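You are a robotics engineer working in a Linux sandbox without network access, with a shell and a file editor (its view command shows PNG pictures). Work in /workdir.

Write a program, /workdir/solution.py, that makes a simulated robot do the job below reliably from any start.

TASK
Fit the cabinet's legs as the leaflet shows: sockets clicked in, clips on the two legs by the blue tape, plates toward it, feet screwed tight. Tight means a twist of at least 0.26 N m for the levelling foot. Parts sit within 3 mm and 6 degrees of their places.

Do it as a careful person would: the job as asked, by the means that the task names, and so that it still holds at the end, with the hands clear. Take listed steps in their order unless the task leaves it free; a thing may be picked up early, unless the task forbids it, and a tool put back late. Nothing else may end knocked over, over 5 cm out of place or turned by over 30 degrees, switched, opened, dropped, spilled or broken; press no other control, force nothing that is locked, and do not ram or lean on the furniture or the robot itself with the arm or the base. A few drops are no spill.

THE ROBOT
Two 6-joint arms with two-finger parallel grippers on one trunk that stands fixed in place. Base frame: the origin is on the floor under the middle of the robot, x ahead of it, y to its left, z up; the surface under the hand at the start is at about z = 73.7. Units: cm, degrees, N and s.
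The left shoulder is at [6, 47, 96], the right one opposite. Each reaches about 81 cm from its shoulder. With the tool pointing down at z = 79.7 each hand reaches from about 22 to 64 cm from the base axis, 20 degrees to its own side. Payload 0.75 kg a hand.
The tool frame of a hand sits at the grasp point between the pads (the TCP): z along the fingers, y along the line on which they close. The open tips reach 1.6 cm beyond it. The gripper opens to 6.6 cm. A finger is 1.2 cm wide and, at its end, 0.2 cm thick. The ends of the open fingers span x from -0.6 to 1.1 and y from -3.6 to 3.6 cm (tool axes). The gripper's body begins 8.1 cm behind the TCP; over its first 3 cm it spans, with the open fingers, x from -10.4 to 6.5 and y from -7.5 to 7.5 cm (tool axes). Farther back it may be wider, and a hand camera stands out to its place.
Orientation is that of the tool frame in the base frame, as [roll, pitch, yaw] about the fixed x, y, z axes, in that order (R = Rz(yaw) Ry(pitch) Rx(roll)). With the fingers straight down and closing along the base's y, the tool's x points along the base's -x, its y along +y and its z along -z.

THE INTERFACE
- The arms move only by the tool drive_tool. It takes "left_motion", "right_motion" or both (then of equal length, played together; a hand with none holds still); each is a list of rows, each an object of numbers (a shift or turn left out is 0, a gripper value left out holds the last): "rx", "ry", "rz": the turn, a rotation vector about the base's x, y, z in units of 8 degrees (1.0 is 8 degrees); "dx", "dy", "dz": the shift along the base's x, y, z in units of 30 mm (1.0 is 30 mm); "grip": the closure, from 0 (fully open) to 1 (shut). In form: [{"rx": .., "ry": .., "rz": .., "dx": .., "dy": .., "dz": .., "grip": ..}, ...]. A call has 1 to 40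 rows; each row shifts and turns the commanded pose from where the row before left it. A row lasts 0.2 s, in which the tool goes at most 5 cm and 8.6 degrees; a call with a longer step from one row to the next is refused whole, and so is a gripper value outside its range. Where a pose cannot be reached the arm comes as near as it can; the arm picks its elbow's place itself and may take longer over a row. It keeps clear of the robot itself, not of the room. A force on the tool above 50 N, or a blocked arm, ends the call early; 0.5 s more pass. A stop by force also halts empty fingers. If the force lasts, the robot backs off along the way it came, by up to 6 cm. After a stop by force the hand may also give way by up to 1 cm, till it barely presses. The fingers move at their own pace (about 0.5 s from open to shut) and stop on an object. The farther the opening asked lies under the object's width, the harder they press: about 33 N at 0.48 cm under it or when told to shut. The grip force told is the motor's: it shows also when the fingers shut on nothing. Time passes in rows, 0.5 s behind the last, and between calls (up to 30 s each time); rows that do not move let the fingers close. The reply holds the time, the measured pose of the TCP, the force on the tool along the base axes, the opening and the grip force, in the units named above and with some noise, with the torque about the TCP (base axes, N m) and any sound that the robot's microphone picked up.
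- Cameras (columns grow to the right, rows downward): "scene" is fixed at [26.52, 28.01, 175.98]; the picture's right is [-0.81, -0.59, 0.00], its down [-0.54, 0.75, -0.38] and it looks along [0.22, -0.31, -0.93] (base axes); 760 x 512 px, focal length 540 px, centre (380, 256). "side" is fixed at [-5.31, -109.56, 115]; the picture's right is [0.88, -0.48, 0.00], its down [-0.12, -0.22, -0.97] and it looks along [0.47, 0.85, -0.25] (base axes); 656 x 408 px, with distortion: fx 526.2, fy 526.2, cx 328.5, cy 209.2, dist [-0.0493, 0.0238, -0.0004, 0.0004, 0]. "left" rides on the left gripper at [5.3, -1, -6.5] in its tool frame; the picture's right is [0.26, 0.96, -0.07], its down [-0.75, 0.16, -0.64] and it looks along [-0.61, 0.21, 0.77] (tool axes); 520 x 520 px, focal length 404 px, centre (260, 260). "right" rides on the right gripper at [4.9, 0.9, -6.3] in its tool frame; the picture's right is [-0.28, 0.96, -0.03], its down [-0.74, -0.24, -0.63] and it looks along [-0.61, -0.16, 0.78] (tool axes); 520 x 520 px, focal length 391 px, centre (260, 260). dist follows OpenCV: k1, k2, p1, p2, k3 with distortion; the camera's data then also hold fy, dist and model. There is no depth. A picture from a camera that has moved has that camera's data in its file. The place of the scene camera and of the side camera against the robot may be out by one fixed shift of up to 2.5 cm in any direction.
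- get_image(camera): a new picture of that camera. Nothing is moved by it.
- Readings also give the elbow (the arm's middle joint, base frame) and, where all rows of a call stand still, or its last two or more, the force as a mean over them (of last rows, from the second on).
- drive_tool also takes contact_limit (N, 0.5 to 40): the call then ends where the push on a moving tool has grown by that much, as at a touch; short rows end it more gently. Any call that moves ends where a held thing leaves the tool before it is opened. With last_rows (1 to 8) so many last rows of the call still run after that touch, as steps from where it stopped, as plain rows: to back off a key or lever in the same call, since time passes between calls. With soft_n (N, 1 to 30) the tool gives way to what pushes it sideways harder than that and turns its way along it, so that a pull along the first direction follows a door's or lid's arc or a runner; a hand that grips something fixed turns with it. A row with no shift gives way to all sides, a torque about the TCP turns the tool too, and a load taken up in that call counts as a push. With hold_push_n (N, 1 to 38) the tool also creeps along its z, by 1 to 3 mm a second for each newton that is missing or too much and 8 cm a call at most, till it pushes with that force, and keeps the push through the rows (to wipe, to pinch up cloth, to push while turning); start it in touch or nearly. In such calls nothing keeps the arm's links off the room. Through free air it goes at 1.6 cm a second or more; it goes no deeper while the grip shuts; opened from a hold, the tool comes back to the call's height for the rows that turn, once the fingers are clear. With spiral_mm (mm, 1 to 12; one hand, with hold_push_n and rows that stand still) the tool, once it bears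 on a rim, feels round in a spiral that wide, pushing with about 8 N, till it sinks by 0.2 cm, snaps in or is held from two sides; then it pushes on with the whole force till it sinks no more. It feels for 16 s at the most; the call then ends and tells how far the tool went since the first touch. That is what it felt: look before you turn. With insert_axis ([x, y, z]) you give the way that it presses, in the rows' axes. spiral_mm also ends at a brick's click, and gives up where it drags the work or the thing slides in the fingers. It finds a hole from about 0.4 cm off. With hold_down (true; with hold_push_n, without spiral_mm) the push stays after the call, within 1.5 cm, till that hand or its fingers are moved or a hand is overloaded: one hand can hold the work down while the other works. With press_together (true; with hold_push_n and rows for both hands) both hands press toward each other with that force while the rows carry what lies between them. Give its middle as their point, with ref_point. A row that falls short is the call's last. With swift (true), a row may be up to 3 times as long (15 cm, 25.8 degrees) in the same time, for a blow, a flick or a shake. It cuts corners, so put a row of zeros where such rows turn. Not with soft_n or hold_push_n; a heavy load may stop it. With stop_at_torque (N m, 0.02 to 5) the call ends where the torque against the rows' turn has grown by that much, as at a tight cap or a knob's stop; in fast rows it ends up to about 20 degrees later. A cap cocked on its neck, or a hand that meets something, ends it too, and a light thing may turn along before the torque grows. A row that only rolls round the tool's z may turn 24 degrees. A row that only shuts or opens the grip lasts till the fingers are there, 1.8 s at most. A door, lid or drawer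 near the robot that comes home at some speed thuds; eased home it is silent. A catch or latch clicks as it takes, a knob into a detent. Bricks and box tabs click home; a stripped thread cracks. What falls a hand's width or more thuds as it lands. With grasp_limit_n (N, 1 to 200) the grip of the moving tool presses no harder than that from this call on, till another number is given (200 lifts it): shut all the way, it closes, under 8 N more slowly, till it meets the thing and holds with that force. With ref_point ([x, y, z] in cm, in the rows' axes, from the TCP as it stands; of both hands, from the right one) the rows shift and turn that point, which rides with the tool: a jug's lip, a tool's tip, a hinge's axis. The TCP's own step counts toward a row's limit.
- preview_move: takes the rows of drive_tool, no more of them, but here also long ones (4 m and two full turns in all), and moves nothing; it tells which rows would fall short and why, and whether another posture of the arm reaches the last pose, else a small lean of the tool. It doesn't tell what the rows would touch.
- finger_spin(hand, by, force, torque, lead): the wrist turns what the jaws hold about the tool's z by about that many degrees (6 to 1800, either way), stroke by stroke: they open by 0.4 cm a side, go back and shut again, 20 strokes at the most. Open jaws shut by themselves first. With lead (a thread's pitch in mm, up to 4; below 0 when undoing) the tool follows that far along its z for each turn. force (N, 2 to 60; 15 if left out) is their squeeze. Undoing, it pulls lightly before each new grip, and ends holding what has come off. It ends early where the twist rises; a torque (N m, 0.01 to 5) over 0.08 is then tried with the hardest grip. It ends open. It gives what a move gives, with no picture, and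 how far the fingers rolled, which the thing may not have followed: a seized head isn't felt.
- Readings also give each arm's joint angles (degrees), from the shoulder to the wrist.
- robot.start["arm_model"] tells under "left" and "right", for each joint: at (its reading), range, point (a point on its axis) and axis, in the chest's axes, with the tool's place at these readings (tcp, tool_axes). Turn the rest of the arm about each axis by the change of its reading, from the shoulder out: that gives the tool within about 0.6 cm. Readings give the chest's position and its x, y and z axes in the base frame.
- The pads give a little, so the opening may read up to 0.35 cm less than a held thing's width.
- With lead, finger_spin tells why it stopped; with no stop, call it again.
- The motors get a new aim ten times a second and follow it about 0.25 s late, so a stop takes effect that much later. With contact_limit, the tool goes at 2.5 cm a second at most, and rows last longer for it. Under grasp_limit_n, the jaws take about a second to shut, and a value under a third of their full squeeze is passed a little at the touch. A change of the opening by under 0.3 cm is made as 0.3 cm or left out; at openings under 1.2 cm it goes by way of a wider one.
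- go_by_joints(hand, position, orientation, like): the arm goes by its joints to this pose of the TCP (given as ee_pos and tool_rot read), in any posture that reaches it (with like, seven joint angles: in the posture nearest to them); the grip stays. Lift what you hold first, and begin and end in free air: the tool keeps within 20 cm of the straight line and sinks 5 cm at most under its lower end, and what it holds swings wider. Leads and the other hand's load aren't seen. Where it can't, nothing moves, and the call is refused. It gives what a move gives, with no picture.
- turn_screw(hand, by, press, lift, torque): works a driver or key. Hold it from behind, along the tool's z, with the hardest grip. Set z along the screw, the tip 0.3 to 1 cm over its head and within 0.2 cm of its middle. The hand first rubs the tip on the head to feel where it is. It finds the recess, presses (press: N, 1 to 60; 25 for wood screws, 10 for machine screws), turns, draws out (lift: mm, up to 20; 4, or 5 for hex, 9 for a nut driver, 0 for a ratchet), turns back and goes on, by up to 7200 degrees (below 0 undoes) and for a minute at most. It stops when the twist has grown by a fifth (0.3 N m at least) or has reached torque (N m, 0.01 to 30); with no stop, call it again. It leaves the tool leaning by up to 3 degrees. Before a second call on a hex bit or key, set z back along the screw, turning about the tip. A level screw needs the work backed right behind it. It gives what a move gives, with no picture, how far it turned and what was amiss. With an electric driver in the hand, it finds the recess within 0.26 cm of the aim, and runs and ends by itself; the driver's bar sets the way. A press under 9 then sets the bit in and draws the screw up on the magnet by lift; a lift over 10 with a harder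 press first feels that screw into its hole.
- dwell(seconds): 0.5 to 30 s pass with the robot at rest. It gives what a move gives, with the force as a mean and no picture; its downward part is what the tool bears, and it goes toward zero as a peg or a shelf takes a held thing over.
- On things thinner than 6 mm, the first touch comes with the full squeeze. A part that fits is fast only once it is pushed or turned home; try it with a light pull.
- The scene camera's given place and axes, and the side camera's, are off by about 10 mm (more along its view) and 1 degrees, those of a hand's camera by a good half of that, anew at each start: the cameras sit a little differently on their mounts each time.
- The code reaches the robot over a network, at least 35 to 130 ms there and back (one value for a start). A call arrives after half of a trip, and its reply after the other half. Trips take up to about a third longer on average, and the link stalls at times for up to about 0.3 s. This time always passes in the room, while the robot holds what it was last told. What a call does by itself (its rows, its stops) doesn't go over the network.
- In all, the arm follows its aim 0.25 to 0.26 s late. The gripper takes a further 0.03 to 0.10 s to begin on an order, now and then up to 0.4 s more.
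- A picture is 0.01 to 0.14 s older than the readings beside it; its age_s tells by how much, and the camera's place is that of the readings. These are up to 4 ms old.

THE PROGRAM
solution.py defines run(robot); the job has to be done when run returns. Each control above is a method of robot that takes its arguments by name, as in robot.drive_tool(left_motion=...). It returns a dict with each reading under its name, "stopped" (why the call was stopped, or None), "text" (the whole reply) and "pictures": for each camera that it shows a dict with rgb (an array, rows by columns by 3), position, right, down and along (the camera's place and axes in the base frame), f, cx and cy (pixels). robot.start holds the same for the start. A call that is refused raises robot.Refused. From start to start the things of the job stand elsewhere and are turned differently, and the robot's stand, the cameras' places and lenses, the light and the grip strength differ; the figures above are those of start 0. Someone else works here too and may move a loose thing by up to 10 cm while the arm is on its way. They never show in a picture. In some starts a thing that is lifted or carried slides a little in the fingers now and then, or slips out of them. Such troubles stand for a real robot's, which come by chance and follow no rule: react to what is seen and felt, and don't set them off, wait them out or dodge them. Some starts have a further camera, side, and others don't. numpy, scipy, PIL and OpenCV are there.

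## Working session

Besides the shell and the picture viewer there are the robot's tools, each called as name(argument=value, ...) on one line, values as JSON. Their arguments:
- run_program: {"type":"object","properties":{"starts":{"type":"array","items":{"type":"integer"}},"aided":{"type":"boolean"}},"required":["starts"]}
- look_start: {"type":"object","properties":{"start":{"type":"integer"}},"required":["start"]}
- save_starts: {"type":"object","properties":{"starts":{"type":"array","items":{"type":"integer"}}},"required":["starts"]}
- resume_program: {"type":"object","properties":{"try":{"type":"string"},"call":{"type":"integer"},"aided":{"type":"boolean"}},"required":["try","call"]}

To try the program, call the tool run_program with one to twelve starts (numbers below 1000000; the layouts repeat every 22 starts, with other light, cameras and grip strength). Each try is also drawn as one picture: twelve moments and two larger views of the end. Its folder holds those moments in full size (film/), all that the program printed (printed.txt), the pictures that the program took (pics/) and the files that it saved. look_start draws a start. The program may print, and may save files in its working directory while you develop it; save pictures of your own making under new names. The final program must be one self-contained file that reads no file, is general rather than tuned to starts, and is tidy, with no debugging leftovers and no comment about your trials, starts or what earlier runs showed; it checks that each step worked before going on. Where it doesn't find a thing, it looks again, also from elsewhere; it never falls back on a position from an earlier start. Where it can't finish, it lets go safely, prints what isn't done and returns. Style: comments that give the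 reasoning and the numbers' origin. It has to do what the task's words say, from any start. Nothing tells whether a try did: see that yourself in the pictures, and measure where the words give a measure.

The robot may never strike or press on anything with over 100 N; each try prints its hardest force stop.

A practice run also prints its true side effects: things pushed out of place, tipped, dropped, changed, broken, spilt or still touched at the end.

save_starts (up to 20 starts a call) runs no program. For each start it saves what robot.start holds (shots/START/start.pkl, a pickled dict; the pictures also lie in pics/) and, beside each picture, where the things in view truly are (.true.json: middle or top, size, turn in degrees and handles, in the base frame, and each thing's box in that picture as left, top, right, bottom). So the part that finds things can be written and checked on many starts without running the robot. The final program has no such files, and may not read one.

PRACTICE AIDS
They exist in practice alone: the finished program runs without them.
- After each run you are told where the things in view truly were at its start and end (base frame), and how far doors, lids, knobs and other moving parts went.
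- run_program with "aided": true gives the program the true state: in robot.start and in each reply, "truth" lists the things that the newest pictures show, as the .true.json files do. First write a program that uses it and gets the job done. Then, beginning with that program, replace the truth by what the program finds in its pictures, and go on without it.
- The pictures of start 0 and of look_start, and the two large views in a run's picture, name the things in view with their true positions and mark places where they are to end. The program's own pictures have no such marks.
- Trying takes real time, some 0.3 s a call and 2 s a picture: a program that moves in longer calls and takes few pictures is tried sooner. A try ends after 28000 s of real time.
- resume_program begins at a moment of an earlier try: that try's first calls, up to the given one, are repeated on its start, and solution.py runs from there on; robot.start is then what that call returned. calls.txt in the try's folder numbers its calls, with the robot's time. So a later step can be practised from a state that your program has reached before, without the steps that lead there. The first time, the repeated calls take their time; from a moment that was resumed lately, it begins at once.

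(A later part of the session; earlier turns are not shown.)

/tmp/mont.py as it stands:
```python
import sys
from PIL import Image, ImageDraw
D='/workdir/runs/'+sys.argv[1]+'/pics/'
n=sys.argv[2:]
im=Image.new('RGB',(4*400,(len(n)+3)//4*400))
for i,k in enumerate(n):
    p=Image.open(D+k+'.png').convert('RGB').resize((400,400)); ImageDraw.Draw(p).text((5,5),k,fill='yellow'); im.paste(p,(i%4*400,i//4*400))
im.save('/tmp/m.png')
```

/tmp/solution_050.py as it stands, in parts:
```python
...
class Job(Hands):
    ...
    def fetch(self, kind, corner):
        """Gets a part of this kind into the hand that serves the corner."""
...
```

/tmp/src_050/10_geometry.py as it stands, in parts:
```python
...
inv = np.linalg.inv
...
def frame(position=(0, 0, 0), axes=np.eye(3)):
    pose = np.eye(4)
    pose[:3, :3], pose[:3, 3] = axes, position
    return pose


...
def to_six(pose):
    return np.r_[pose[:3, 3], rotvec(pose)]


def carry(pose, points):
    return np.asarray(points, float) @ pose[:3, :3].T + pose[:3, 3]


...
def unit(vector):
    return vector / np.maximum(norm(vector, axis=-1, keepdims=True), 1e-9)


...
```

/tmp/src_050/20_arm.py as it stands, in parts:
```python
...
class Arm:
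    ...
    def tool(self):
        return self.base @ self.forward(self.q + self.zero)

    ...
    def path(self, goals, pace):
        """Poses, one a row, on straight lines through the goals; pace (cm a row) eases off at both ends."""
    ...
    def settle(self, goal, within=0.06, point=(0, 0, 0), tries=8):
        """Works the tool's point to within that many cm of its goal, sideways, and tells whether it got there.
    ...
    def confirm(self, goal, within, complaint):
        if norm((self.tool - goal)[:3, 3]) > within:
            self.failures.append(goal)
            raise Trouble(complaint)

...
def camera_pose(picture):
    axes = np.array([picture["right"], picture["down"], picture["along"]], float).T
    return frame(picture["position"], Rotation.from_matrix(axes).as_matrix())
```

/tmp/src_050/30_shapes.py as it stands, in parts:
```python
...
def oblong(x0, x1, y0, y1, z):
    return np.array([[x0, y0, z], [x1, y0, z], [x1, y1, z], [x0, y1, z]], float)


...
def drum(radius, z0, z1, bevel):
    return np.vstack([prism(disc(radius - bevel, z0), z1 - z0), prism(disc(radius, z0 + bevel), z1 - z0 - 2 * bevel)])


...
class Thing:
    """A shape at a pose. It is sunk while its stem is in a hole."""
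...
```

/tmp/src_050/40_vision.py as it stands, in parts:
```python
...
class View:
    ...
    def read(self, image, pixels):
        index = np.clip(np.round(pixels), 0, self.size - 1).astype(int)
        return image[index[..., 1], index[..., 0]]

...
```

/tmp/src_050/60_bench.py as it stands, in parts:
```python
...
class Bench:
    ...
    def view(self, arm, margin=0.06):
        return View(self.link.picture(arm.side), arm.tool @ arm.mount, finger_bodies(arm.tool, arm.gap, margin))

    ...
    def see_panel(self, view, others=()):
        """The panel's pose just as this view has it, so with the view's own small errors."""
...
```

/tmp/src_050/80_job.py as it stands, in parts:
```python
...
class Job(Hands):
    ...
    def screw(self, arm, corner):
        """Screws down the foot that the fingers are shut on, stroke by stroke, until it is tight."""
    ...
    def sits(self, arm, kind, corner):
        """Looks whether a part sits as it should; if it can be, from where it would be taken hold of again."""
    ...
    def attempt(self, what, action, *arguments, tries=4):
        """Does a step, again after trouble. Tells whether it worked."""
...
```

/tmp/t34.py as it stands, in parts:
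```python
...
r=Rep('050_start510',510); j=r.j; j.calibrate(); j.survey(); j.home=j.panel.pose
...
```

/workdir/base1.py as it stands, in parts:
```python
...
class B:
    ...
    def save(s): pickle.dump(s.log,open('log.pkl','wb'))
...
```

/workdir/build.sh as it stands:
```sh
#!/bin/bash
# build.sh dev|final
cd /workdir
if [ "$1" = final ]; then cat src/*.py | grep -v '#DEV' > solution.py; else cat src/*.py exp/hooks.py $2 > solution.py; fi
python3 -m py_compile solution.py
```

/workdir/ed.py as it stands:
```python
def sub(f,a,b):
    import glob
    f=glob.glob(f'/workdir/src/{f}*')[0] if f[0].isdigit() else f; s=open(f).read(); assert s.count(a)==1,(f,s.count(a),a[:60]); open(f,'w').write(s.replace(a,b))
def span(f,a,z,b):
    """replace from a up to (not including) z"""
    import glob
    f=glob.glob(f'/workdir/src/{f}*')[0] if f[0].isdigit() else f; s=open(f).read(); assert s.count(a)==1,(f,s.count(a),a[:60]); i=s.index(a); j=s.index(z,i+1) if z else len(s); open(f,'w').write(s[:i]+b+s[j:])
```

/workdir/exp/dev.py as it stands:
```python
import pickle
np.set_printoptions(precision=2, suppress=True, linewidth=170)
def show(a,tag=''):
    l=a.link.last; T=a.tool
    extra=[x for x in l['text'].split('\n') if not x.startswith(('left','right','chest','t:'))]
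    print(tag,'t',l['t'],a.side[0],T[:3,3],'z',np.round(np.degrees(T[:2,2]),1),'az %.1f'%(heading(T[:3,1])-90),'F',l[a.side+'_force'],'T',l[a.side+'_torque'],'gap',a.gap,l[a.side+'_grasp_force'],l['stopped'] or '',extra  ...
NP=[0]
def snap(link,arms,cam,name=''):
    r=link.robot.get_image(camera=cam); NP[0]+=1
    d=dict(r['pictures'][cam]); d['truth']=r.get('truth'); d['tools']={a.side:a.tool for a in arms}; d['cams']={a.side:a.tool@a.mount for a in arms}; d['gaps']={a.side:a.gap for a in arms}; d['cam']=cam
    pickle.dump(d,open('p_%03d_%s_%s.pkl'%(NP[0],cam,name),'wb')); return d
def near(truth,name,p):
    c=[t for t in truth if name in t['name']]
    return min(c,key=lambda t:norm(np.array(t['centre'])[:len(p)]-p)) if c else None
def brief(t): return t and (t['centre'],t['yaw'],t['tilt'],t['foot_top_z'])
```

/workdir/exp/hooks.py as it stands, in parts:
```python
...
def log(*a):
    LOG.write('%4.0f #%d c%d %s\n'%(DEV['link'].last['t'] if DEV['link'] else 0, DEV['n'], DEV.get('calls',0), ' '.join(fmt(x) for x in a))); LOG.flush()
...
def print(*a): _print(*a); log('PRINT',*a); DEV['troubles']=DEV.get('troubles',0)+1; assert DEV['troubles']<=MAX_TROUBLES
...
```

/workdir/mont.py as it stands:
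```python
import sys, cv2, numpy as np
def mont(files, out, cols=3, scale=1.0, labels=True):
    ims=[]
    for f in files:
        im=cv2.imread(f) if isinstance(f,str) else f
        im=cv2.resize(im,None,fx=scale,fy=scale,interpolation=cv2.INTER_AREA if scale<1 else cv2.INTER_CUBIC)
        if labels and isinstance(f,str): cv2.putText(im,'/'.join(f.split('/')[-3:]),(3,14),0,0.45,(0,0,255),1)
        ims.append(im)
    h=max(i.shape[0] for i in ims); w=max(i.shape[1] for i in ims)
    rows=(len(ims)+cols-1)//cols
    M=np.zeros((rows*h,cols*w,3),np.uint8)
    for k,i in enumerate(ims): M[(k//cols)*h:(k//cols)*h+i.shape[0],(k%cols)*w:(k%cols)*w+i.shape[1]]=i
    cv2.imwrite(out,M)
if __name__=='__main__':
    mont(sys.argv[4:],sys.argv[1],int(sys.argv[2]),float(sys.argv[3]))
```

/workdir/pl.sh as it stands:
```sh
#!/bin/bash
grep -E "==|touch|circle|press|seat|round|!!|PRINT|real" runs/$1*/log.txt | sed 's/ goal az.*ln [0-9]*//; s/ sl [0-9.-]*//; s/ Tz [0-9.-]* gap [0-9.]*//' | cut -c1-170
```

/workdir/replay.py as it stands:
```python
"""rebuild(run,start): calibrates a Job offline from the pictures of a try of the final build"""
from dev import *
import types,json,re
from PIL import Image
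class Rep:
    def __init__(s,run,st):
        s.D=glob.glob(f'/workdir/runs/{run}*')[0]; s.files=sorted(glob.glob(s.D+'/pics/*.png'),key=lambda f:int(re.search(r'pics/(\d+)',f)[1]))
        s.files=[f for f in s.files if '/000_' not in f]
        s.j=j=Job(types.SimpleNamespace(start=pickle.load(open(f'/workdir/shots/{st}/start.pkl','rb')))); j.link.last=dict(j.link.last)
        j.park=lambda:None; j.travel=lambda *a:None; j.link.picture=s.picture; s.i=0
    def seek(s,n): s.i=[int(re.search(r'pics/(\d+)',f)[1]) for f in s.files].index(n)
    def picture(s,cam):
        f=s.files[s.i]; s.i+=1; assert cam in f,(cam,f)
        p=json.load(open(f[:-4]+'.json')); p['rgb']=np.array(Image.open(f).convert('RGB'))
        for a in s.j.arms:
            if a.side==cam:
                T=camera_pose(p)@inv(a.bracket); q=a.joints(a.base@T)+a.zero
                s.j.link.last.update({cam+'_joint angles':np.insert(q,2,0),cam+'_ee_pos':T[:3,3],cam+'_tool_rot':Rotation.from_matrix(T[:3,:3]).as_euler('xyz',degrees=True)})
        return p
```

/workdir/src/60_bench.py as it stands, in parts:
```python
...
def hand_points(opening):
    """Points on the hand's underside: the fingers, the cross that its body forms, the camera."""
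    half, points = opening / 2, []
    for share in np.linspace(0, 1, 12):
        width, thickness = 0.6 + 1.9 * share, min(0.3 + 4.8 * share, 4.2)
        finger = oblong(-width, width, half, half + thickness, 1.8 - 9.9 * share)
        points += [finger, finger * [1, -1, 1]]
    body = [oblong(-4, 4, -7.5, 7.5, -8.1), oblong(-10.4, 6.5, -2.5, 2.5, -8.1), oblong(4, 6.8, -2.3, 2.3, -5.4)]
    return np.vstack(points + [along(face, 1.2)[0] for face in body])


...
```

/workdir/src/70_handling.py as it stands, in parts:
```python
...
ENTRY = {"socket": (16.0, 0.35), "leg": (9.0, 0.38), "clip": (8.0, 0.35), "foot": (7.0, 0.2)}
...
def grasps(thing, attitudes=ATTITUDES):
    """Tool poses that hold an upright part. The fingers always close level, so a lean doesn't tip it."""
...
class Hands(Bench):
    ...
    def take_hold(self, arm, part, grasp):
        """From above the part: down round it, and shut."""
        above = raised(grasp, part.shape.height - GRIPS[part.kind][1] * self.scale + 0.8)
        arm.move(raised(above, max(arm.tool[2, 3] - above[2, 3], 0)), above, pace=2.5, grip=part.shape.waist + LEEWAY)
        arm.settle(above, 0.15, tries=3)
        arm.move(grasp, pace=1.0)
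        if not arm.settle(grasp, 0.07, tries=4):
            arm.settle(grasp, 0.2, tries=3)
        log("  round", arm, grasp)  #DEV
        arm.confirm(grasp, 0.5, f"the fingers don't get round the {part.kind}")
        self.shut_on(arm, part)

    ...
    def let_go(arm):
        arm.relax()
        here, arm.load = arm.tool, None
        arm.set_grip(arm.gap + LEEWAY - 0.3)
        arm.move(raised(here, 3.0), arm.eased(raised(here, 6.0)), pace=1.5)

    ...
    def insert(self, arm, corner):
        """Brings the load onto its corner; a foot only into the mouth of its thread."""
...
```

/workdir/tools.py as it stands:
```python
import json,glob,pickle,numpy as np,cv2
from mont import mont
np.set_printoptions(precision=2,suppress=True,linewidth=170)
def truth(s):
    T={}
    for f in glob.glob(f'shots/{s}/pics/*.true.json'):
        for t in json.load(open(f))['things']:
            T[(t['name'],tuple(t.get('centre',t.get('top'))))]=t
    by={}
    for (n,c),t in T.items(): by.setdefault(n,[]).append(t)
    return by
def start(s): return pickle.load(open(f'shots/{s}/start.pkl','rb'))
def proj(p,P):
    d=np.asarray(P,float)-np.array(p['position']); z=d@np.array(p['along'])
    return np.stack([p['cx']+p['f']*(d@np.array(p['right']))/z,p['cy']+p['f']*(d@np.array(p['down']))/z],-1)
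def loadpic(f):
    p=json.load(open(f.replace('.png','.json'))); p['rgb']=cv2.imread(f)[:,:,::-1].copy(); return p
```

```bash
cd /workdir && cat > /tmp/t35.py <<'E'
import sys; sys.path.insert(0,'/workdir')
from dev import *
import types
from PIL import Image
ims=[]
for st in sorted(glob.glob('/workdir/shots/*/start.pkl')):
    s=pickle.load(open(st,'rb'))
    if 'side' not in s['pictures']: continue
    j=Job(types.SimpleNamespace(start=s)); p=s['pictures']['side']; C=camera_pose(p)
    for a in j.arms:
        T=a.tool; c=carry(inv(C),carry(T,np.array([-3,0,-12.]))); ray=unit(T[:3,3]-C[:3,3])
        if abs(ray@T[:3,1])<0.8: continue
        def pr(q):
            q=carry(inv(C),carry(T,np.array(q,float))); return q[...,:2]/q[...,2:]*p['f']+[p['cx'],p['cy']]
        m=pr([-3,0,-12]); h=int(20/c[2]*p['f']); H,W=p['rgb'].shape[:2]
        if not(h<m[0]<W-h and h<m[1]<H-h): continue
        x,y=m.astype(int)-h; im=cv2.resize(p['rgb'][y:y+2*h,x:x+2*h],(500,500),interpolation=cv2.INTER_CUBIC); im=(255*(im/255.)**0.55).astype(np.uint8).copy()
        for gx in (-15,-10,-5,0,5):
            for gz in (0,-8.1,-11.1,-15,-20):
                u=((pr([gx,0,gz])-[x,y])*250/h).astype(int); cv2.circle(im,tuple(u.tolist()),2,(255,0,0),-1)
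        ims.append((c[2],im))
ims.sort(key=lambda t:t[0]); print([round(t[0]) for t in ims][:10])
Image.fromarray(np.hstack([t[1] for t in ims[:3]])).save('/tmp/m.png')
E
python3 /tmp/t35.py 2>&1 | tail -3
```

```text
[106, 149, 160]
```

View /tmp/m.png

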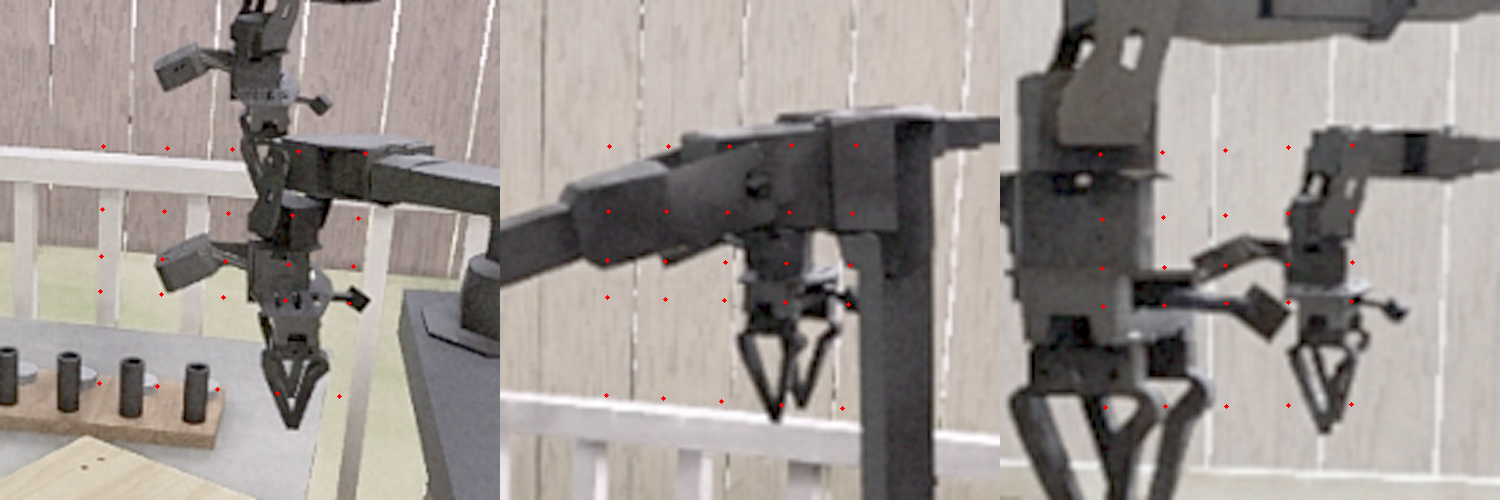

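```bash
cd /workdir && grep -n "def clearance" -A12 src/*.py | cut -d- -f3- | head -16; cat > /tmp/t36.py <<'E'
exec(open('/tmp/t34.py').read().split("arm=j.arms[0]")[0])
arm=j.arms[0]
for n in (983,987,1005):
    r.seek(n); v=j.view(arm)
    try: print(n,to_six(j.see_panel(v)).round(2))
    except Exception as e: print(n,e)
    print(arm.tool.round(2)[:3], arm.q.round(0))
print(arm.limits.T)
E
python3 /tmp/t36.py 2>&1 | tail -16; ls runs/050_start510/film
```

```text
src/30_shapes.py:153:    def clearance(self, points):
        """How far points stay from this part, taken as a drum."""
        x, y, z = carry(inv(self.pose), points).T
        return np.max([np.hypot(x, y) - self.shape.radius, z - self.shape.height, -z], axis=0)

    def outside(self, points):
        """How far points lie outside this board, seen from above; below 0 over it."""
        return (np.abs(carry(inv(self.pose), points)[..., :2]) - BOARDS[self.kind][:2] * self.shape.scale).max(axis=-1)


def bodies_of(things):
    return [body for thing in things for body in thing.bodies]

[ 40.99   2.07  75.3   -0.    -0.   -94.37] []
983 [ 40.93   2.08  75.32   0.01   0.08 -94.3 ]
[[-0.5   0.87 -0.   33.47]
 [ 0.87  0.5   0.    4.86]
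 [ 0.   -0.   -1.   99.85]] [57. 30. 58. -1. 89. -4.]
987 [ 40.91   2.08  75.3    0.01   0.05 -94.33]
[[-0.63 -0.66 -0.4  43.25]
 [-0.56  0.75 -0.35  4.08]
 [ 0.53  0.01 -0.85 87.44]] [39. 55. 42. 31. 86. 77.]
1005 [ 40.95   2.15  75.3   -0.06   0.04 -94.42]
[[-0.63  0.77  0.14 29.36]
 [ 0.75  0.64 -0.16 20.04]
 [-0.21  0.   -0.98 92.83]] [ 50.  -2. 120.  -0.  48.  -2.]
[[-175. -104.    2. -175. -105. -175.]
 [ 175.   70.  178.  175.  126.  175.]]
00_0s.png
01_47s.png
02_123s.png
03_202s.png
04_304s.png
05_590s.png
06_726s.png
07_997s.png
08_1230s.png
09_1513s.png
10_1851s.png
11_1904s.png
```

```bash
cd /workdir && python3 - <<'E'
from ed import *
sub('60','''    """Points on the hand's underside: the fingers, the cross that its body forms, the camera."""''','''    """Points on the hand: the fingers, the cross that its body forms, the camera, the bracket opposite."""''')
sub('60','''oblong(4, 6.8, -2.3, 2.3, -5.4)]
''','''oblong(4, 6.8, -2.3, 2.3, -5.4),
            oblong(-10.6, -5, -2.5, 2.5, -12.0)]
''')
sub('30','''        """How far points stay from this part, taken as a drum."""
        x, y, z = carry(inv(self.pose), points).T
        return np.max([np.hypot(x, y) - self.shape.radius, z - self.shape.height, -z], axis=0)
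''','''        """How far points stay from this part, taken as a drum. From above, there is no way under an upright one."""
        x, y, z = carry(inv(self.pose), points).T
        gaps = np.maximum(np.hypot(x, y) - self.shape.radius, z - self.shape.height)
        return np.maximum(gaps, -z) if self.fallen else gaps
''')
sub('70','''        arm.settle(above, 0.15, tries=3)
''','''        arm.settle(above, 0.15, tries=3)
        arm.confirm(above, 1.2, f"something is in the way to the {part.kind}")
''')
E
grep -n "clearance" src/*.py | cut -c1-150
cat > /tmp/m2.py <<'E'

def _asm(self):
    arm=self.arms[0]
    foot=Thing(self.shapes['foot'], np.eye(4))
    arm.load=Thing(foot.shape, inv(grasps(foot, frame(axes=arm.tool[:3,:3]))), sunk=False)
    def go():
        self.insert(arm,'back left'); self.screw(arm,'back left'); self.let_go(arm); log(self.sits(arm,'foot','back left'))
    self.attempt('back left foot',go,tries=1)
Job.assemble=_asm
E
python3 mkresume.py 050_start507 742 /tmp/m2.py
```

```text
src/30_shapes.py:153:    def clearance(self, points):
src/60_bench.py:122:        gaps = [other.clearance(points) for other in self.parts(but_near=at) if norm((other.pose - pose)[:2, 3]) < 22]
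```

resume_program(try="050_start507", call=742, aided=true)

```text
start 507: the program ran to its end; ended at 1475 s after 88 calls; force stops 0; side effects: lg floor hangs over the edge; picture: runs/055_start507/film.png
truly, at the start (base frame, cm): cabinet floor panel middle [53.5, -4.0, 74.0], turned -122.0 degrees; cabinet leg middle [43.3, -31.7, 77.9], turned 87.0 degrees; kick board clip middle [43.9, 37.4, 74.0], turned -76.0 degrees; cabinet leg middle [50.9, -32.1, 77.9], turned 1.0 degrees; kick board clip middle [43.9, 23.7, 74.0], turned -144.0 degrees; cabinet leg middle [58.6, -32.5, 77.9], turned 87.0 degrees; cabinet leg middle [66.3, -32.9, 77.9], turned 87.0 degrees; leg socket middle [62.3, 39.4, 75.6], turned -126.0 degrees; levelling foot middle [42.8, -39.3, 75.1], turned -41.0 degrees; leg socket middle [57.4, 32.7, 75.6], turned -126.0 degrees; levelling foot middle [50.5, -39.7, 75.1], turned -113.0 degrees; leg socket middle [69.0, 34.5, 75.6], turned -126.0 degrees; levelling foot middle [58.2, -40.1, 75.1], turned -56.0 degrees; leg socket middle [64.1, 27.8, 75.6], turned -126.0 degrees; levelling foot middle [65.8, -40.5, 75.1], turned 76.0 degrees; leg block middle [54.5, -36.2, 74.2], turned -93.0 degrees
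truly, at the end (base frame, cm): cabinet floor panel middle [39.6, 0.8, 74.0], turned -97.0 degrees; cabinet leg middle [46.3, -12.7, 80.0], turned 81.0 degrees; kick board clip middle [32.4, 14.2, 78.2], turned -98.0 degrees; cabinet leg middle [32.8, 14.2, 80.0], turned -7.0 degrees; kick board clip middle [29.4, -10.6, 78.2], turned -97.0 degrees; cabinet leg middle [29.8, -10.6, 80.0], turned 171.0 degrees; cabinet leg middle [49.4, 12.2, 80.0], turned 171.0 degrees; leg socket middle [49.4, 12.2, 75.6], turned -97.0 degrees; levelling foot middle [42.8, -39.4, 75.1], turned -40.0 degrees; leg socket middle [32.8, 14.3, 75.6], turned -97.0 degrees; levelling foot middle [46.3, -12.7, 84.2], turned 84.0 degrees; leg socket middle [29.8, -10.6, 75.6], turned -97.0 degrees; levelling foot middle [29.8, -10.6, 84.2], turned 168.0 degrees; leg socket middle [46.3, -12.7, 75.6], turned -97.0 degrees; levelling foot middle [49.4, 12.2, 84.2], turned -58.0 degrees; leg block middle [54.4, -36.3, 74.2], turned -93.0 degrees
Not done: back left foot, front left foot, putting the panel back
```

```bash
cd /workdir; grep -E "==|touch|circle|stroke|twists|seat|PRINT|True|real" runs/055*/log.txt | sed 's/ goal az.*ln [0-9]*//; s/ sl [0-9.-]*//' | cut -c1-170
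```

```text
1282 #0 c3 == back left foot 0
1289 #1 c9   touch l[48.94 11.93 88.25] az -38 ln 1 Fz 1 Tz -0.02 gap 4.26 off[-0.05 0.03 0.07]
1290 #1 c10   circle 0.00 l[48.87 12.00 87.82] az -38 ln 1 Fz 7 Tz 0.06 gap 4.26 off[-0.12 0.09 -0.35]
1308 #1 c20   stroke 160.06 [49.13 11.94 1.25] l[49.21 11.94 87.74] az 162 ln 1 Fz 2 Tz 0.13 gap 4.26 False
1328 #1 c28   stroke 317.62 [48.96 11.98 0.92] l[48.97 11.93 86.92] az 159 ln 0 Fz 1 Tz 0.06 gap 4.26 False
1350 #1 c35   stroke 317.87 [48.98 11.97 0.67] l[48.91 11.96 86.50] az 159 ln 0 Fz 5 Tz 0.11 gap 4.26 False
1374 #1 c43   stroke 317.84 [48.97 11.94 0.42] l[48.95 12.04 86.52] az 159 ln 0 Fz -1 Tz 0.12 gap 4.26 False
1400 #1 c50   stroke 311.65 [48.96 11.98 0.16] l[48.98 11.93 86.16] az 165 ln 0 Fz 12 Tz 0.10 gap 4.26 False
1434 #1 c60   stroke 213.18 [48.95 12.06 -0.05] l[48.95 12.16 85.89] az -96 ln 0 Fz 2 Tz 0.16 gap 4.26 True
1453 #1 c77   twists [0.13 0.11 0.16 0.14 0.22 0.29 0.38 0.47 0.55 0.60 0.65] l[48.94 12.00 85.89] az 107 ln 0 Fz 9 Tz 0.65 gap 4.26 off[-0.05 -0.03 -0.03]
1472 #2 c87   seat sup 0.96/167 [0.01 0.02 0.03 0.55 -0.85 95.75] foot[48.94 11.96 84.24] y-2 t0.9 (err[-0.46 -0.24 -0.06] y0 T0)
1472 #2 c87 True
1472 #2 c87 == clearing the hands 0
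1475 #2 c88 PRINT Not done: back left foot, front left foot, putting the panel back
1475 #2 c88 real 2236.76 cpu 2.61
```

```bash
cd /workdir && cat > /tmp/m3.py <<'E'

ENTRY["foot"]=(7.0,0.9)
_fi=Job.feel_in; _n=[0]
def _fi2(self,arm,touch):
    r=_fi(self,arm,touch); _n[0]+=1; log("  circle result",r); return r and _n[0]>2
Job.feel_in=_fi2
def _asm(self):
    arm=self.arms[0]
    foot=Thing(self.shapes['foot'], np.eye(4))
    arm.load=Thing(foot.shape, inv(grasps(foot, frame(axes=arm.tool[:3,:3]))), sunk=False)
    def go():
        self.insert(arm,'back left'); self.let_go(arm)
    self.attempt('back left foot',go,tries=1)
Job.assemble=_asm
E
python3 mkresume.py 050_start507 742 /tmp/m3.py
```

```text
(no output)
```

resume_program(try="050_start507", call=742, aided=true)

```text
start 507: the simulator could not run this start; take another
```

```bash
cd /workdir; grep -E "==|touch|circle|top|PRINT|real" runs/056*/log.txt | sed 's/ goal az.*ln [0-9]*//; s/ sl [0-9.-]*//' | cut -c1-170
```

```text
grep: runs/056*/log.txt: No such file or directory
```

```bash
cd /workdir && ls runs | tail -3; ls /tmp/m3.py /tmp/solution_050.py; grep -c "click_in" src/70_handling.py; mkdir -p keep && cp /tmp/solution_050.py keep/ 2>/dev/null; cat > /tmp/m4.py <<'E'

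ENTRY["foot"]=(7.0,0.9)
_fi=Job.feel_in; _n=[0]
def _fi2(self,arm,touch):
    r=_fi(self,arm,touch)
    if arm.load.kind!="foot": return r
    _n[0]+=1; log("  circle result",r); return r and _n[0]>2
Job.feel_in=_fi2
def _asm(self):
    c='front right'; arm=self.arms[1]
    for k in ('socket','leg'): self.attempt(c+' '+k,self.fit,k,c,tries=2)
    def go():
        self.fetch('foot',c); self.insert(arm,c); self.let_go(arm)
    self.attempt(c+' foot',go,tries=1)
Job.assemble=_asm
E
./build.sh dev /tmp/m4.py
```

```text
053_start511
054_start511
055_start507
/tmp/m3.py
/tmp/solution_050.py
2
```

run_program(starts=[345,401,468,344], aided=true)

```text
start 345: the program ran to its end; ended at 265 s after 167 calls; force stops 0; side effects: none; picture: runs/057_start345/film.png
truly, at the start (base frame, cm): cabinet floor panel middle [51.3, 7.5, 74.5], turned -108.0 degrees; cabinet leg middle [44.0, -26.2, 78.4], turned 94.0 degrees; kick board clip middle [51.4, 42.7, 74.5], turned -43.0 degrees; cabinet leg middle [51.8, -25.6, 78.4], turned 94.0 degrees; kick board clip middle [39.5, 32.2, 74.5], turned -118.0 degrees; cabinet leg middle [59.7, -25.0, 78.4], turned -90.0 degrees; cabinet leg middle [67.5, -24.4, 78.4], turned 91.0 degrees; leg socket middle [61.9, 40.2, 76.1], turned -88.0 degrees; levelling foot middle [44.6, -34.0, 75.6], turned -154.0 degrees; leg socket middle [62.2, 31.7, 76.1], turned -88.0 degrees; levelling foot middle [52.4, -33.4, 75.6], turned -59.0 degrees; leg socket middle [70.5, 40.6, 76.1], turned -88.0 degrees; levelling foot middle [60.3, -32.8, 75.6], turned -85.0 degrees; leg socket middle [70.8, 32.0, 76.1], turned -88.0 degrees; levelling foot middle [68.1, -32.2, 75.6], turned 47.0 degrees
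truly, at the end (base frame, cm): cabinet floor panel middle [51.3, 7.5, 74.5], turned -108.0 degrees; cabinet leg middle [44.0, -26.2, 78.4], turned 94.0 degrees; kick board clip middle [51.4, 42.7, 74.5], turned -43.0 degrees; cabinet leg middle [51.8, -25.6, 78.4], turned 94.0 degrees; kick board clip middle [39.5, 32.2, 74.5], turned -118.0 degrees; cabinet leg middle [39.2, -2.0, 80.6], turned -19.0 degrees; cabinet leg middle [67.5, -24.5, 78.4], turned 91.0 degrees; leg socket middle [61.9, 40.3, 76.1], turned -88.0 degrees; levelling foot middle [44.5, -33.9, 75.6], turned -154.0 degrees; leg socket middle [62.1, 31.7, 76.1], turned -88.0 degrees; levelling foot middle [52.4, -33.4, 75.6], turned -59.0 degrees; leg socket middle [70.4, 40.5, 76.1], turned -88.0 degrees; levelling foot middle [39.1, -2.1, 86.0], turned -44.0 degrees; leg socket middle [39.2, -1.9, 76.1], turned -108.0 degrees; levelling foot middle [68.0, -32.2, 75.6], turned 47.0 degrees
Not done: front left socket, back left socket, back right socket, back right leg, back left leg, front left leg, front left clip, front right clip, back right foot, front right foot, back left foot, front left foot

start 401: the program ran to its end; ended at 318 s after 189 calls; force stops 0; side effects: none; picture: runs/057_start401/film.png
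truly, at the start (base frame, cm): cabinet floor panel middle [53.0, 11.2, 74.0], turned -110.0 degrees; cabinet leg middle [37.6, -22.7, 78.1], turned -81.0 degrees; kick board clip middle [41.3, 50.2, 74.0], turned -63.0 degrees; cabinet leg middle [45.6, -21.6, 78.1], turned 98.0 degrees; kick board clip middle [39.6, 36.9, 74.0], turned -133.0 degrees; cabinet leg middle [53.7, -20.5, 78.1], turned -169.0 degrees; cabinet leg middle [61.7, -19.3, 78.1], turned 4.0 degrees; leg socket middle [51.5, 48.8, 75.6], turned -97.0 degrees; levelling foot middle [38.7, -30.6, 75.2], turned 55.0 degrees; leg socket middle [50.4, 40.1, 75.6], turned -97.0 degrees; levelling foot middle [46.7, -29.5, 75.2], turned 7.0 degrees; leg socket middle [60.2, 47.7, 75.6], turned -97.0 degrees; levelling foot middle [54.7, -28.4, 75.2], turned -145.0 degrees; leg socket middle [59.1, 39.0, 75.6], turned -97.0 degrees; levelling foot middle [62.8, -27.3, 75.2], turned 95.0 degrees
truly, at the end (base frame, cm): cabinet floor panel middle [53.3, 11.0, 74.0], turned -104.0 degrees; cabinet leg middle [37.6, -22.7, 78.1], turned -81.0 degrees; kick board clip middle [41.3, 50.2, 74.0], turned -63.0 degrees; cabinet leg middle [45.6, -21.6, 78.1], turned 98.0 degrees; kick board clip middle [39.6, 36.9, 74.0], turned -133.0 degrees; cabinet leg middle [41.6, 0.4, 80.3], turned -104.0 degrees; cabinet leg middle [61.7, -19.3, 78.1], turned 4.0 degrees; leg socket middle [41.6, 0.4, 75.6], turned -104.0 degrees; levelling foot middle [38.7, -30.6, 75.2], turned 55.0 degrees; leg socket middle [50.4, 40.1, 75.6], turned -97.0 degrees; levelling foot middle [46.7, -29.5, 75.2], turned 7.0 degrees; leg socket middle [60.1, 47.8, 75.6], turned -97.0 degrees; levelling foot middle [41.6, 0.4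, 86.2], turned -144.0 degrees; leg socket middle [59.1, 39.1, 75.6], turned -97.0 degrees; levelling foot middle [62.8, -27.3, 75.2], turned 95.0 degrees; socket block middle [55.2, 43.9, 74.0], turned -97.0 degrees
Not done: front left socket, back left socket, back right socket, back right leg, back left leg, front left leg, front left clip, front right clip, back right foot, front right foot, back left foot, front left foot

start 468: the program ran to its end; ended at 346 s after 212 calls; force stops 0; side effects: none; picture: runs/057_start468/film.png
truly, at the start (base frame, cm): cabinet floor panel middle [50.7, 6.6, 74.8], turned -89.0 degrees; cabinet leg middle [38.3, -23.8, 78.8], turned 87.0 degrees; kick board clip middle [38.3, 42.6, 74.8], turned -29.0 degrees; cabinet leg middle [46.3, -24.3, 78.8], turned 1.0 degrees; kick board clip middle [46.9, 37.9, 74.8], turned -101.0 degrees; cabinet leg middle [54.3, -24.8, 78.8], turned -98.0 degrees; cabinet leg middle [62.4, -25.3, 78.8], turned 172.0 degrees; leg socket middle [63.1, 47.8, 76.4], turned -112.0 degrees; levelling foot middle [37.8, -31.7, 75.9], turned 57.0 degrees; leg socket middle [59.8, 39.7, 76.4], turned -112.0 degrees; levelling foot middle [45.8, -32.2, 75.9], turned 96.0 degrees; leg socket middle [71.2, 44.4, 76.4], turned -112.0 degrees; levelling foot middle [53.9, -32.7, 75.9], turned 51.0 degrees; leg socket middle [67.8, 36.4, 76.4], turned -112.0 degrees; levelling foot middle [61.9, -33.2, 75.9], turned -23.0 degrees; leg block middle [50.1, -28.6, 75.0], turned -93.0 degrees
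truly, at the end (base frame, cm): cabinet floor panel middle [50.5, 6.3, 74.8], turned -81.0 degrees; cabinet leg middle [43.8, -8.0, 81.0], turned 99.0 degrees; kick board clip middle [38.3, 42.6, 74.8], turned -29.0 degrees; cabinet leg middle [46.3, -24.3, 78.8], turned 1.0 degrees; kick board clip middle [46.9, 37.9, 74.8], turned -101.0 degrees; cabinet leg middle [54.3, -24.8, 78.8], turned -98.0 degrees; cabinet leg middle [62.4, -25.3, 78.8], turned 172.0 degrees; leg socket middle [63.3, 47.7, 76.4], turned -113.0 degrees; levelling foot middle [43.8, -8.0, 86.9], turned 43.0 degrees; leg socket middle [59.9, 39.7, 76.4], turned -113.0 degrees; levelling foot middle [45.8, -32.2, 75.9], turned 96.0 degrees; leg socket middle [43.8, -7.9, 76.4], turned -81.0 degrees; levelling foot middle [53.9, -32.7, 75.9], turned 51.0 degrees; leg socket middle [67.9, 36.3, 76.4], turned -113.0 degrees; levelling foot middle [61.9, -33.2, 75.9], turned -23.0 degrees
Not done: front left socket, back left socket, back right socket, back right leg, back left leg, front left leg, front left clip, front right clip, back right foot, front right foot, back left foot, front left foot

start 344: the program ran to its end; ended at 253 s after 145 calls; force stops 0; side effects: none; picture: runs/057_start344/film.png
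truly, at the start (base frame, cm): cabinet floor panel middle [49.5, 10.9, 74.7], turned -96.0 degrees; cabinet leg middle [46.2, -16.9, 78.7], turned 67.0 degrees; kick board clip middle [37.3, 45.3, 74.7], turned -84.0 degrees; cabinet leg middle [53.6, -20.0, 78.7], turned 67.0 degrees; kick board clip middle [43.7, 40.0, 74.7], turned -119.0 degrees; cabinet leg middle [61.1, -23.1, 78.7], turned 71.0 degrees; cabinet leg middle [68.5, -26.1, 78.7], turned 154.0 degrees; leg socket middle [59.8, 52.1, 76.3], turned -100.0 degrees; levelling foot middle [43.2, -24.2, 75.9], turned 95.0 degrees; leg socket middle [58.3, 43.5, 76.3], turned -100.0 degrees; levelling foot middle [50.6, -27.3, 75.9], turned -125.0 degrees; leg socket middle [68.4, 50.6, 76.3], turned -100.0 degrees; levelling foot middle [58.0, -30.4, 75.9], turned -128.0 degrees; leg socket middle [66.9, 42.0, 76.3], turned -100.0 degrees; levelling foot middle [65.4, -33.5, 75.9], turned 111.0 degrees
truly, at the end (base frame, cm): cabinet floor panel middle [49.4, 10.9, 74.7], turned -96.0 degrees; cabinet leg middle [39.4, -1.3, 81.0], turned 83.0 degrees; kick board clip middle [37.3, 45.3, 74.7], turned -84.0 degrees; cabinet leg middle [53.6, -20.0, 78.7], turned 67.0 degrees; kick board clip middle [43.7, 40.0, 74.7], turned -119.0 degrees; cabinet leg middle [61.1, -23.1, 78.7], turned 71.0 degrees; cabinet leg middle [68.5, -26.1, 78.7], turned 154.0 degrees; leg socket middle [59.9, 52.1, 76.3], turned -100.0 degrees; levelling foot middle [43.2, -24.2, 75.9], turned 95.0 degrees; leg socket middle [58.3, 43.5, 76.3], turned -100.0 degrees; levelling foot middle [50.6, -27.3, 75.9], turned -125.0 degrees; leg socket middle [39.5, -1.3, 76.3], turned -96.0 degrees; levelling foot middle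 [39.4, -1.4, 86.5], turned -99.0 degrees; leg socket middle [66.9, 42.0, 76.3], turned -100.0 degrees; levelling foot middle [65.4, -33.5, 75.9], turned 111.0 degrees
Not done: front left socket, back left socket, back right socket, back right leg, back left leg, front left leg, front left clip, front right clip, back right foot, front right foot, back left foot, front left foot
```

```bash
cd /workdir && for s in 345 401 468 344; do echo "-- $s"; grep -E " press |PRINT f" runs/057_start$s/log.txt | sed 's/ goal az.*ln [0-9]*//; s/ sl [0-9.-]*//; s/ Tz [0-9.-]* gap [0-9.]*//; s/^.*press/press/; s/ r\[.*az [0-9-]*//' | cut -c1-130; awk '/== front right foot/{f=1} f' runs/057_start$s/log.txt | grep -E "circle|leg top" | sed -E 's/.*circle [0-9].*off\[\S+ \S+ (\S+)\].*/\1/; s/.*result//; s/.*leg top (sup \S+).*/| \1/' | tr '\n' ' '; echo; done; echo; awk '/== front right socket/{f=1} /== front right leg/{f=0} f' runs/057_start468/log.txt | grep -E "touch|circle|panel|load" | sed 's/ goal az.*ln [0-9]*//; s/ sl [0-9.-]*//; s/ Tz [0-9.-]* gap [0-9.]*//' | cut -c1-170; grep -oE "^ *[0-9]+ .*(==.*|panel\[.*y-[0-9]+ t)" runs/057_start401/log.txt | sed -E 's/^ *([0-9]+) .*(==.*|y-[0-9]+) ?t?$/\1 \2/' | tr '\n' ';'
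```

```text
-- 345
press 18 ln 11 Fz 21 off[-0.03 -0.13 0.24] [-1.70 -2.70 21.10] [0.08 0.24] 
press 23 ln 11 Fz 25 off[-0.01 -0.11 -0.14] [-6.40 -9.80 25.40] [0.15 0.51] 
press 28 ln 10 Fz 34 off[0.00 -0.09 -0.17] [-8.90 -13.80 33.70] [0.17 0.73] heard: snap
| sup 0.96/73 -0.46 -0.59 -0.58 -0.59 -0.60  True 
-- 401
press 18 ln 23 Fz 19 off[-0.05 -0.12 0.12] [-1.80 -2.20 19.30] [0.11 0.26] 
press 23 ln 23 Fz 24 off[-0.03 -0.07 -0.18] [-1.60 -3.20 23.80] [0.21 0.50] heard: snap
| sup 0.97/69 -0.30 -0.28 -0.30 -0.29 -0.29  True | sup 0.99/69 -0.29 -0.29 -0.30 -0.30 -0.31  True | sup 0.88/82 -0.27 -0.27 -0.27 -0.30 -0.28  True 
-- 468
press 18 ln 4 Fz 18 off[-0.02 -0.20 -0.03] [1.90 -0.30 18.00] [0.01 0.34] 
press 23 ln 4 Fz 25 off[0.01 -0.14 -0.35] [-8.10 -10.50 25.40] [0.05 0.74] 
press 28 ln 4 Fz 30 off[0.04 -0.16 -0.69] [-8.90 -11.20 30.50] [0.03 0.80] heard: snap
| sup 0.97/69 -0.26 -0.27 -0.27 -0.27 -0.27  True | sup 0.40/67 0.02 0.03 0.02 0.02 -0.28  True | sup 0.93/73 -0.27 -0.28 -0.30 -0.31 -0.32  True 
-- 344
press 18 ln 11 Fz 18 off[-0.02 -0.11 0.11] [0.20 -0.30 18.20] [0.02 0.22] heard: snap
| sup 0.92/75 -0.49 -0.52 -0.51 -0.52 -0.56  True 

 115 #24 c60   load sup 0.99/140 [0.16 -0.01 0.11 0.14 -0.18 0.10] socket[35.86 -6.85 83.31] y47 t0.6 (err[0.45 0.55 -0.06] y1 T0)
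 115 #24 c60   panel sup 1.00/58 [-0.03 0.01 0.00 0.01 -0.02 0.02] panel[50.91 7.41 75.57] y-88 t0.0 (err[0.21 0.81 -0.10] y1 T0)
 149 #26 c83   load sup 1.00/139 [0.01 -0.01 0.07 -0.73 -0.46 -0.05] socket[49.87 -10.96 86.01] y92 t1.3 (err[0.55 0.83 -0.06] y1 T1)
 149 #26 c83   panel sup 1.00/149 [0.03 -0.04 -0.04 -0.10 -0.02 0.01] panel[50.87 7.39 75.53] y-88 t0.1 (err[0.16 0.78 -0.15] y1 T0)
 158 #26 c92   touch r[42.81 -5.85 79.77] az 75 ln 5 Fz 5 off[0.23 -0.02 0.04]
 159 #26 c93   circle 0.00 r[42.84 -5.89 79.79] az 75 ln 5 Fz 17 off[0.26 -0.05 0.06]
 164 #26 c95   circle 0.08 r[42.58 -6.01 78.98] az 75 ln 4 Fz 13 off[-0.00 -0.17 -0.75]
 173 #27 c103   panel sup 1.00/126 sup 1.00/163 [-0.18 -0.02 0.04 -0.12 0.07 0.08] panel[50.87 7.38 75.61] y-88 t0.1 (err[0.27 0.78 -0.07] y1 T0)
2 == calibrating 0;82 == looking round 0;87 y-62;87 == front right socket 0;115 y-110;144 y-110;158 y-110;158 == front right leg 0;179 y-110;194 y-110;194 == front right foot 0;216 y-110;248 y-106;280 y-105;314 == clearing the hands 0;
```

```bash
cd /workdir && awk '/== front right foot/{f=1} f' runs/057_start468/log.txt | grep -E "touch|circle 0.00|circle 0.32|panel|load|top" | sed 's/ goal az.*ln [0-9]*//; s/ sl [0-9.-]*//; s/ gap [0-9.]*//' | cut -c1-175; python3 /tmp/mont.py 057_start468 $(ls runs/057_start468/pics | grep png | sort -n | tail -3 | sed 's/.png//')
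```

```text
 237 #32 c147   load sup 0.94/146 [0.00 -0.01 -0.04 0.00 0.07 -0.08] foot[45.98 -13.63 96.16] y107 t0.1 (err[0.58 0.67 -0.04] y-0 T0)
 237 #32 c147   panel sup 1.00/43 sup 1.00/45 [0.01 -0.00 -0.00 0.01 0.00 0.02] panel[50.85 7.37 75.57] y-88 t0.0 (err[0.25 0.77 -0.11] y1 T0)
 237 #32 c147   leg top sup 0.97/69 [-0.10 -0.09 -0.00]
 243 #32 c152   touch r[42.37 -5.97 89.54] az 46 ln 0 Fz 1 Tz -0.01 off[0.04 0.19 0.19]
 244 #32 c153   circle 0.00 r[42.32 -6.14 89.09] az 46 ln 1 Fz 5 Tz -0.05 off[-0.02 0.02 -0.26]
 263 #32 c161   circle 0.32 r[42.47 -6.07 89.07] az 46 ln 0 Fz 11 Tz 0.04 off[0.14 0.08 -0.27]
 270 #33 c166   load sup 0.94/147 [0.29 0.00 -0.00 -0.04 0.01 -7.82] foot[46.44 -13.48 96.29] y99 t0.2 (err[0.54 0.72 -0.01] y-0 T0)
 270 #33 c166   panel sup 0.91/46 sup 0.70/61 [0.36 -0.41 -0.00 -0.02 -0.01 5.82] panel[50.45 7.00 75.56] y-82 t0.0 (err[0.25 0.20 -0.11] y1 T0)
 270 #33 c166   leg top sup 0.40/67 [-0.12 0.05 -0.00]
 281 #33 c176   touch r[43.32 -7.34 89.57] az 44 ln 0 Fz 2 Tz -0.01 off[0.09 0.08 0.21]
 282 #33 c177   circle 0.00 r[43.27 -7.43 89.38] az 44 ln 0 Fz 10 Tz -0.02 off[0.04 -0.01 0.02]
 300 #33 c185   circle 0.32 r[43.09 -7.09 89.08] az 44 ln 1 Fz 10 Tz -0.18 off[-0.14 0.33 -0.28]
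 308 #34 c190   load sup 0.97/145 [0.72 -0.00 -0.05 -0.36 0.60 5.05] foot[47.68 -10.75 92.88] y102 t1.2 (err[0.58 0.75 -0.01] y0 T2)
 308 #34 c190   panel sup 1.00/31 sup 0.82/55 [-0.13 0.29 0.00 0.02 0.01 2.16] panel[50.71 7.16 75.57] y-80 t0.0 (err[0.22 0.86 -0.10] y1 T0)
 308 #34 c190   leg top sup 0.93/73 [0.02 -0.01 -0.01]
 317 #34 c199   touch r[43.48 -7.87 89.52] az 41 ln 1 Fz 2 Tz -0.09 off[-0.01 0.13 0.13]
 318 #34 c200   circle 0.00 r[43.40 -8.03 89.12] az 41 ln 1 Fz 5 Tz 0.04 off[-0.09 -0.03 -0.27]
 337 #34 c208   circle 0.32 r[43.50 -7.95 89.08] az 42 ln 1 Fz 15 Tz -0.02 off[0.01 0.04 -0.32]
```

View /tmp/m.png

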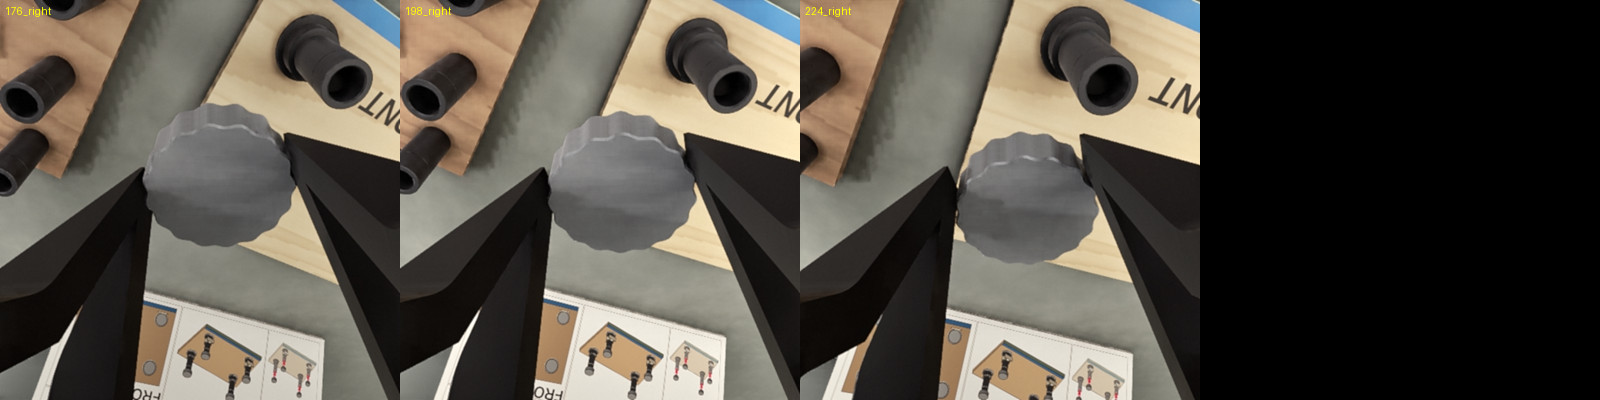

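```bash
cd /workdir && ./build.sh final && cp solution.py keep/solution_058.py && grep -nE "DEV|log\(|pickle|open\(" solution.py | head; awk 'length>120' solution.py | wc -l; python3 -m pyflakes solution.py 2>&1 | head -5; sed -n '/def feel_in/,/def clicked/p' solution.py
```

```text
958:    logs, hidden, lines = np.log(view.sharp + BLACK), view.mask([corners], 4), []
0
python3.13: No module named pyflakes
    def feel_in(self, arm, touch):
        """Sets the load on its hole and slides it in growing circles until it sinks. Tells whether it did.

        It slides under 4 N: more would drag the loose panel or swing the part in the fingers."""
        force, depth = ENTRY[arm.load.kind]
        twist = 30 if arm.load.kind == "leg" else 12  # degrees for each cm of radius; a leg's turn is hard to see
        arm.move(raised(touch, 2.0), raised(touch, 0.35), pace=2.0)
        arm.settle(raised(touch, 0.35), 0.05, carry(arm.load.pose, -UP * arm.load.shape.stem))
        arm.move(raised(touch, -0.05), pace=0.2)
        for radius in (0.0, 0.08, 0.16, 0.24, 0.32):
            if radius:
                self.wiggle(arm, raised(touch, -self.sunk_by(arm, touch)), radius, twist * radius, 3.5)
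            arm.push(raised(touch, -self.sunk_by(arm, touch)), force)
            if self.sunk_by(arm, touch) > depth:
                return True
        # On the very start of its thread, a foot is in although it hasn't sunk that far; on the rim it reads below 0.
        return arm.load.kind == "foot" and self.sunk_by(arm, touch) > 0.05

    def press_home(self, arm, touch, firmly=False):
        """Pushes the entered load down to its seat, a socket until it clicks. Tells whether it got there."""
        kind, way, force = arm.load.kind, self.way_in(arm.load.kind), 3.0
        # A part that binds would throw the soft arm sideways, so the aim is never far ahead of it.
        while kind != "socket" and force < 16 and (before := self.sunk_by(arm, touch)) < way - 0.4:
            arm.move(raised(touch, -before - (0.5 if before < 3.5 else 0.8)), pace=0.5)
            if self.sunk_by(arm, touch) < before + 0.12:
                force += 1.5
                self.wiggle(arm, raised(touch, -before - 0.1), 0.1, 6.0 if kind == "clip" else 2.0, force)
        if kind == "socket":
            return self.click_in(arm, touch, firmly)
        for force in (4, 9):
            arm.push(frame(arm.tool[:3, 3] - UP * 0.05, touch[:3, :3]), force)
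        return -0.3 < self.sunk_by(arm, touch) - way < 0.45

    def click_in(self, arm, touch, firmly):
        """Presses harder and harder. The snap takes up to 32 N, and the joints' friction reads as some newtons more.

        Under that much, a hand that leans by over 15 degrees cocks the socket; so it leaves that to a new grasp."""
        lead = np.zeros(2)
        for force in range(18, 70 if firmly or tilt_of(touch) > 165 else 30, 5):
            if self.clicked() or norm(arm.reading("force")) > 41:
                break
            # A pressing hand drifts toward its shoulder, and 0.15 cm of that wedge the pegs; so it is led back.
            lead = np.clip(lead + 2 * (touch - arm.tool)[:2, 3], -0.8, 0.8)
            arm.push(frame(arm.tool[:3, 3] + [*lead, -0.05], touch[:3, :3]), force)
        return self.clicked()

    def clicked(self):
```

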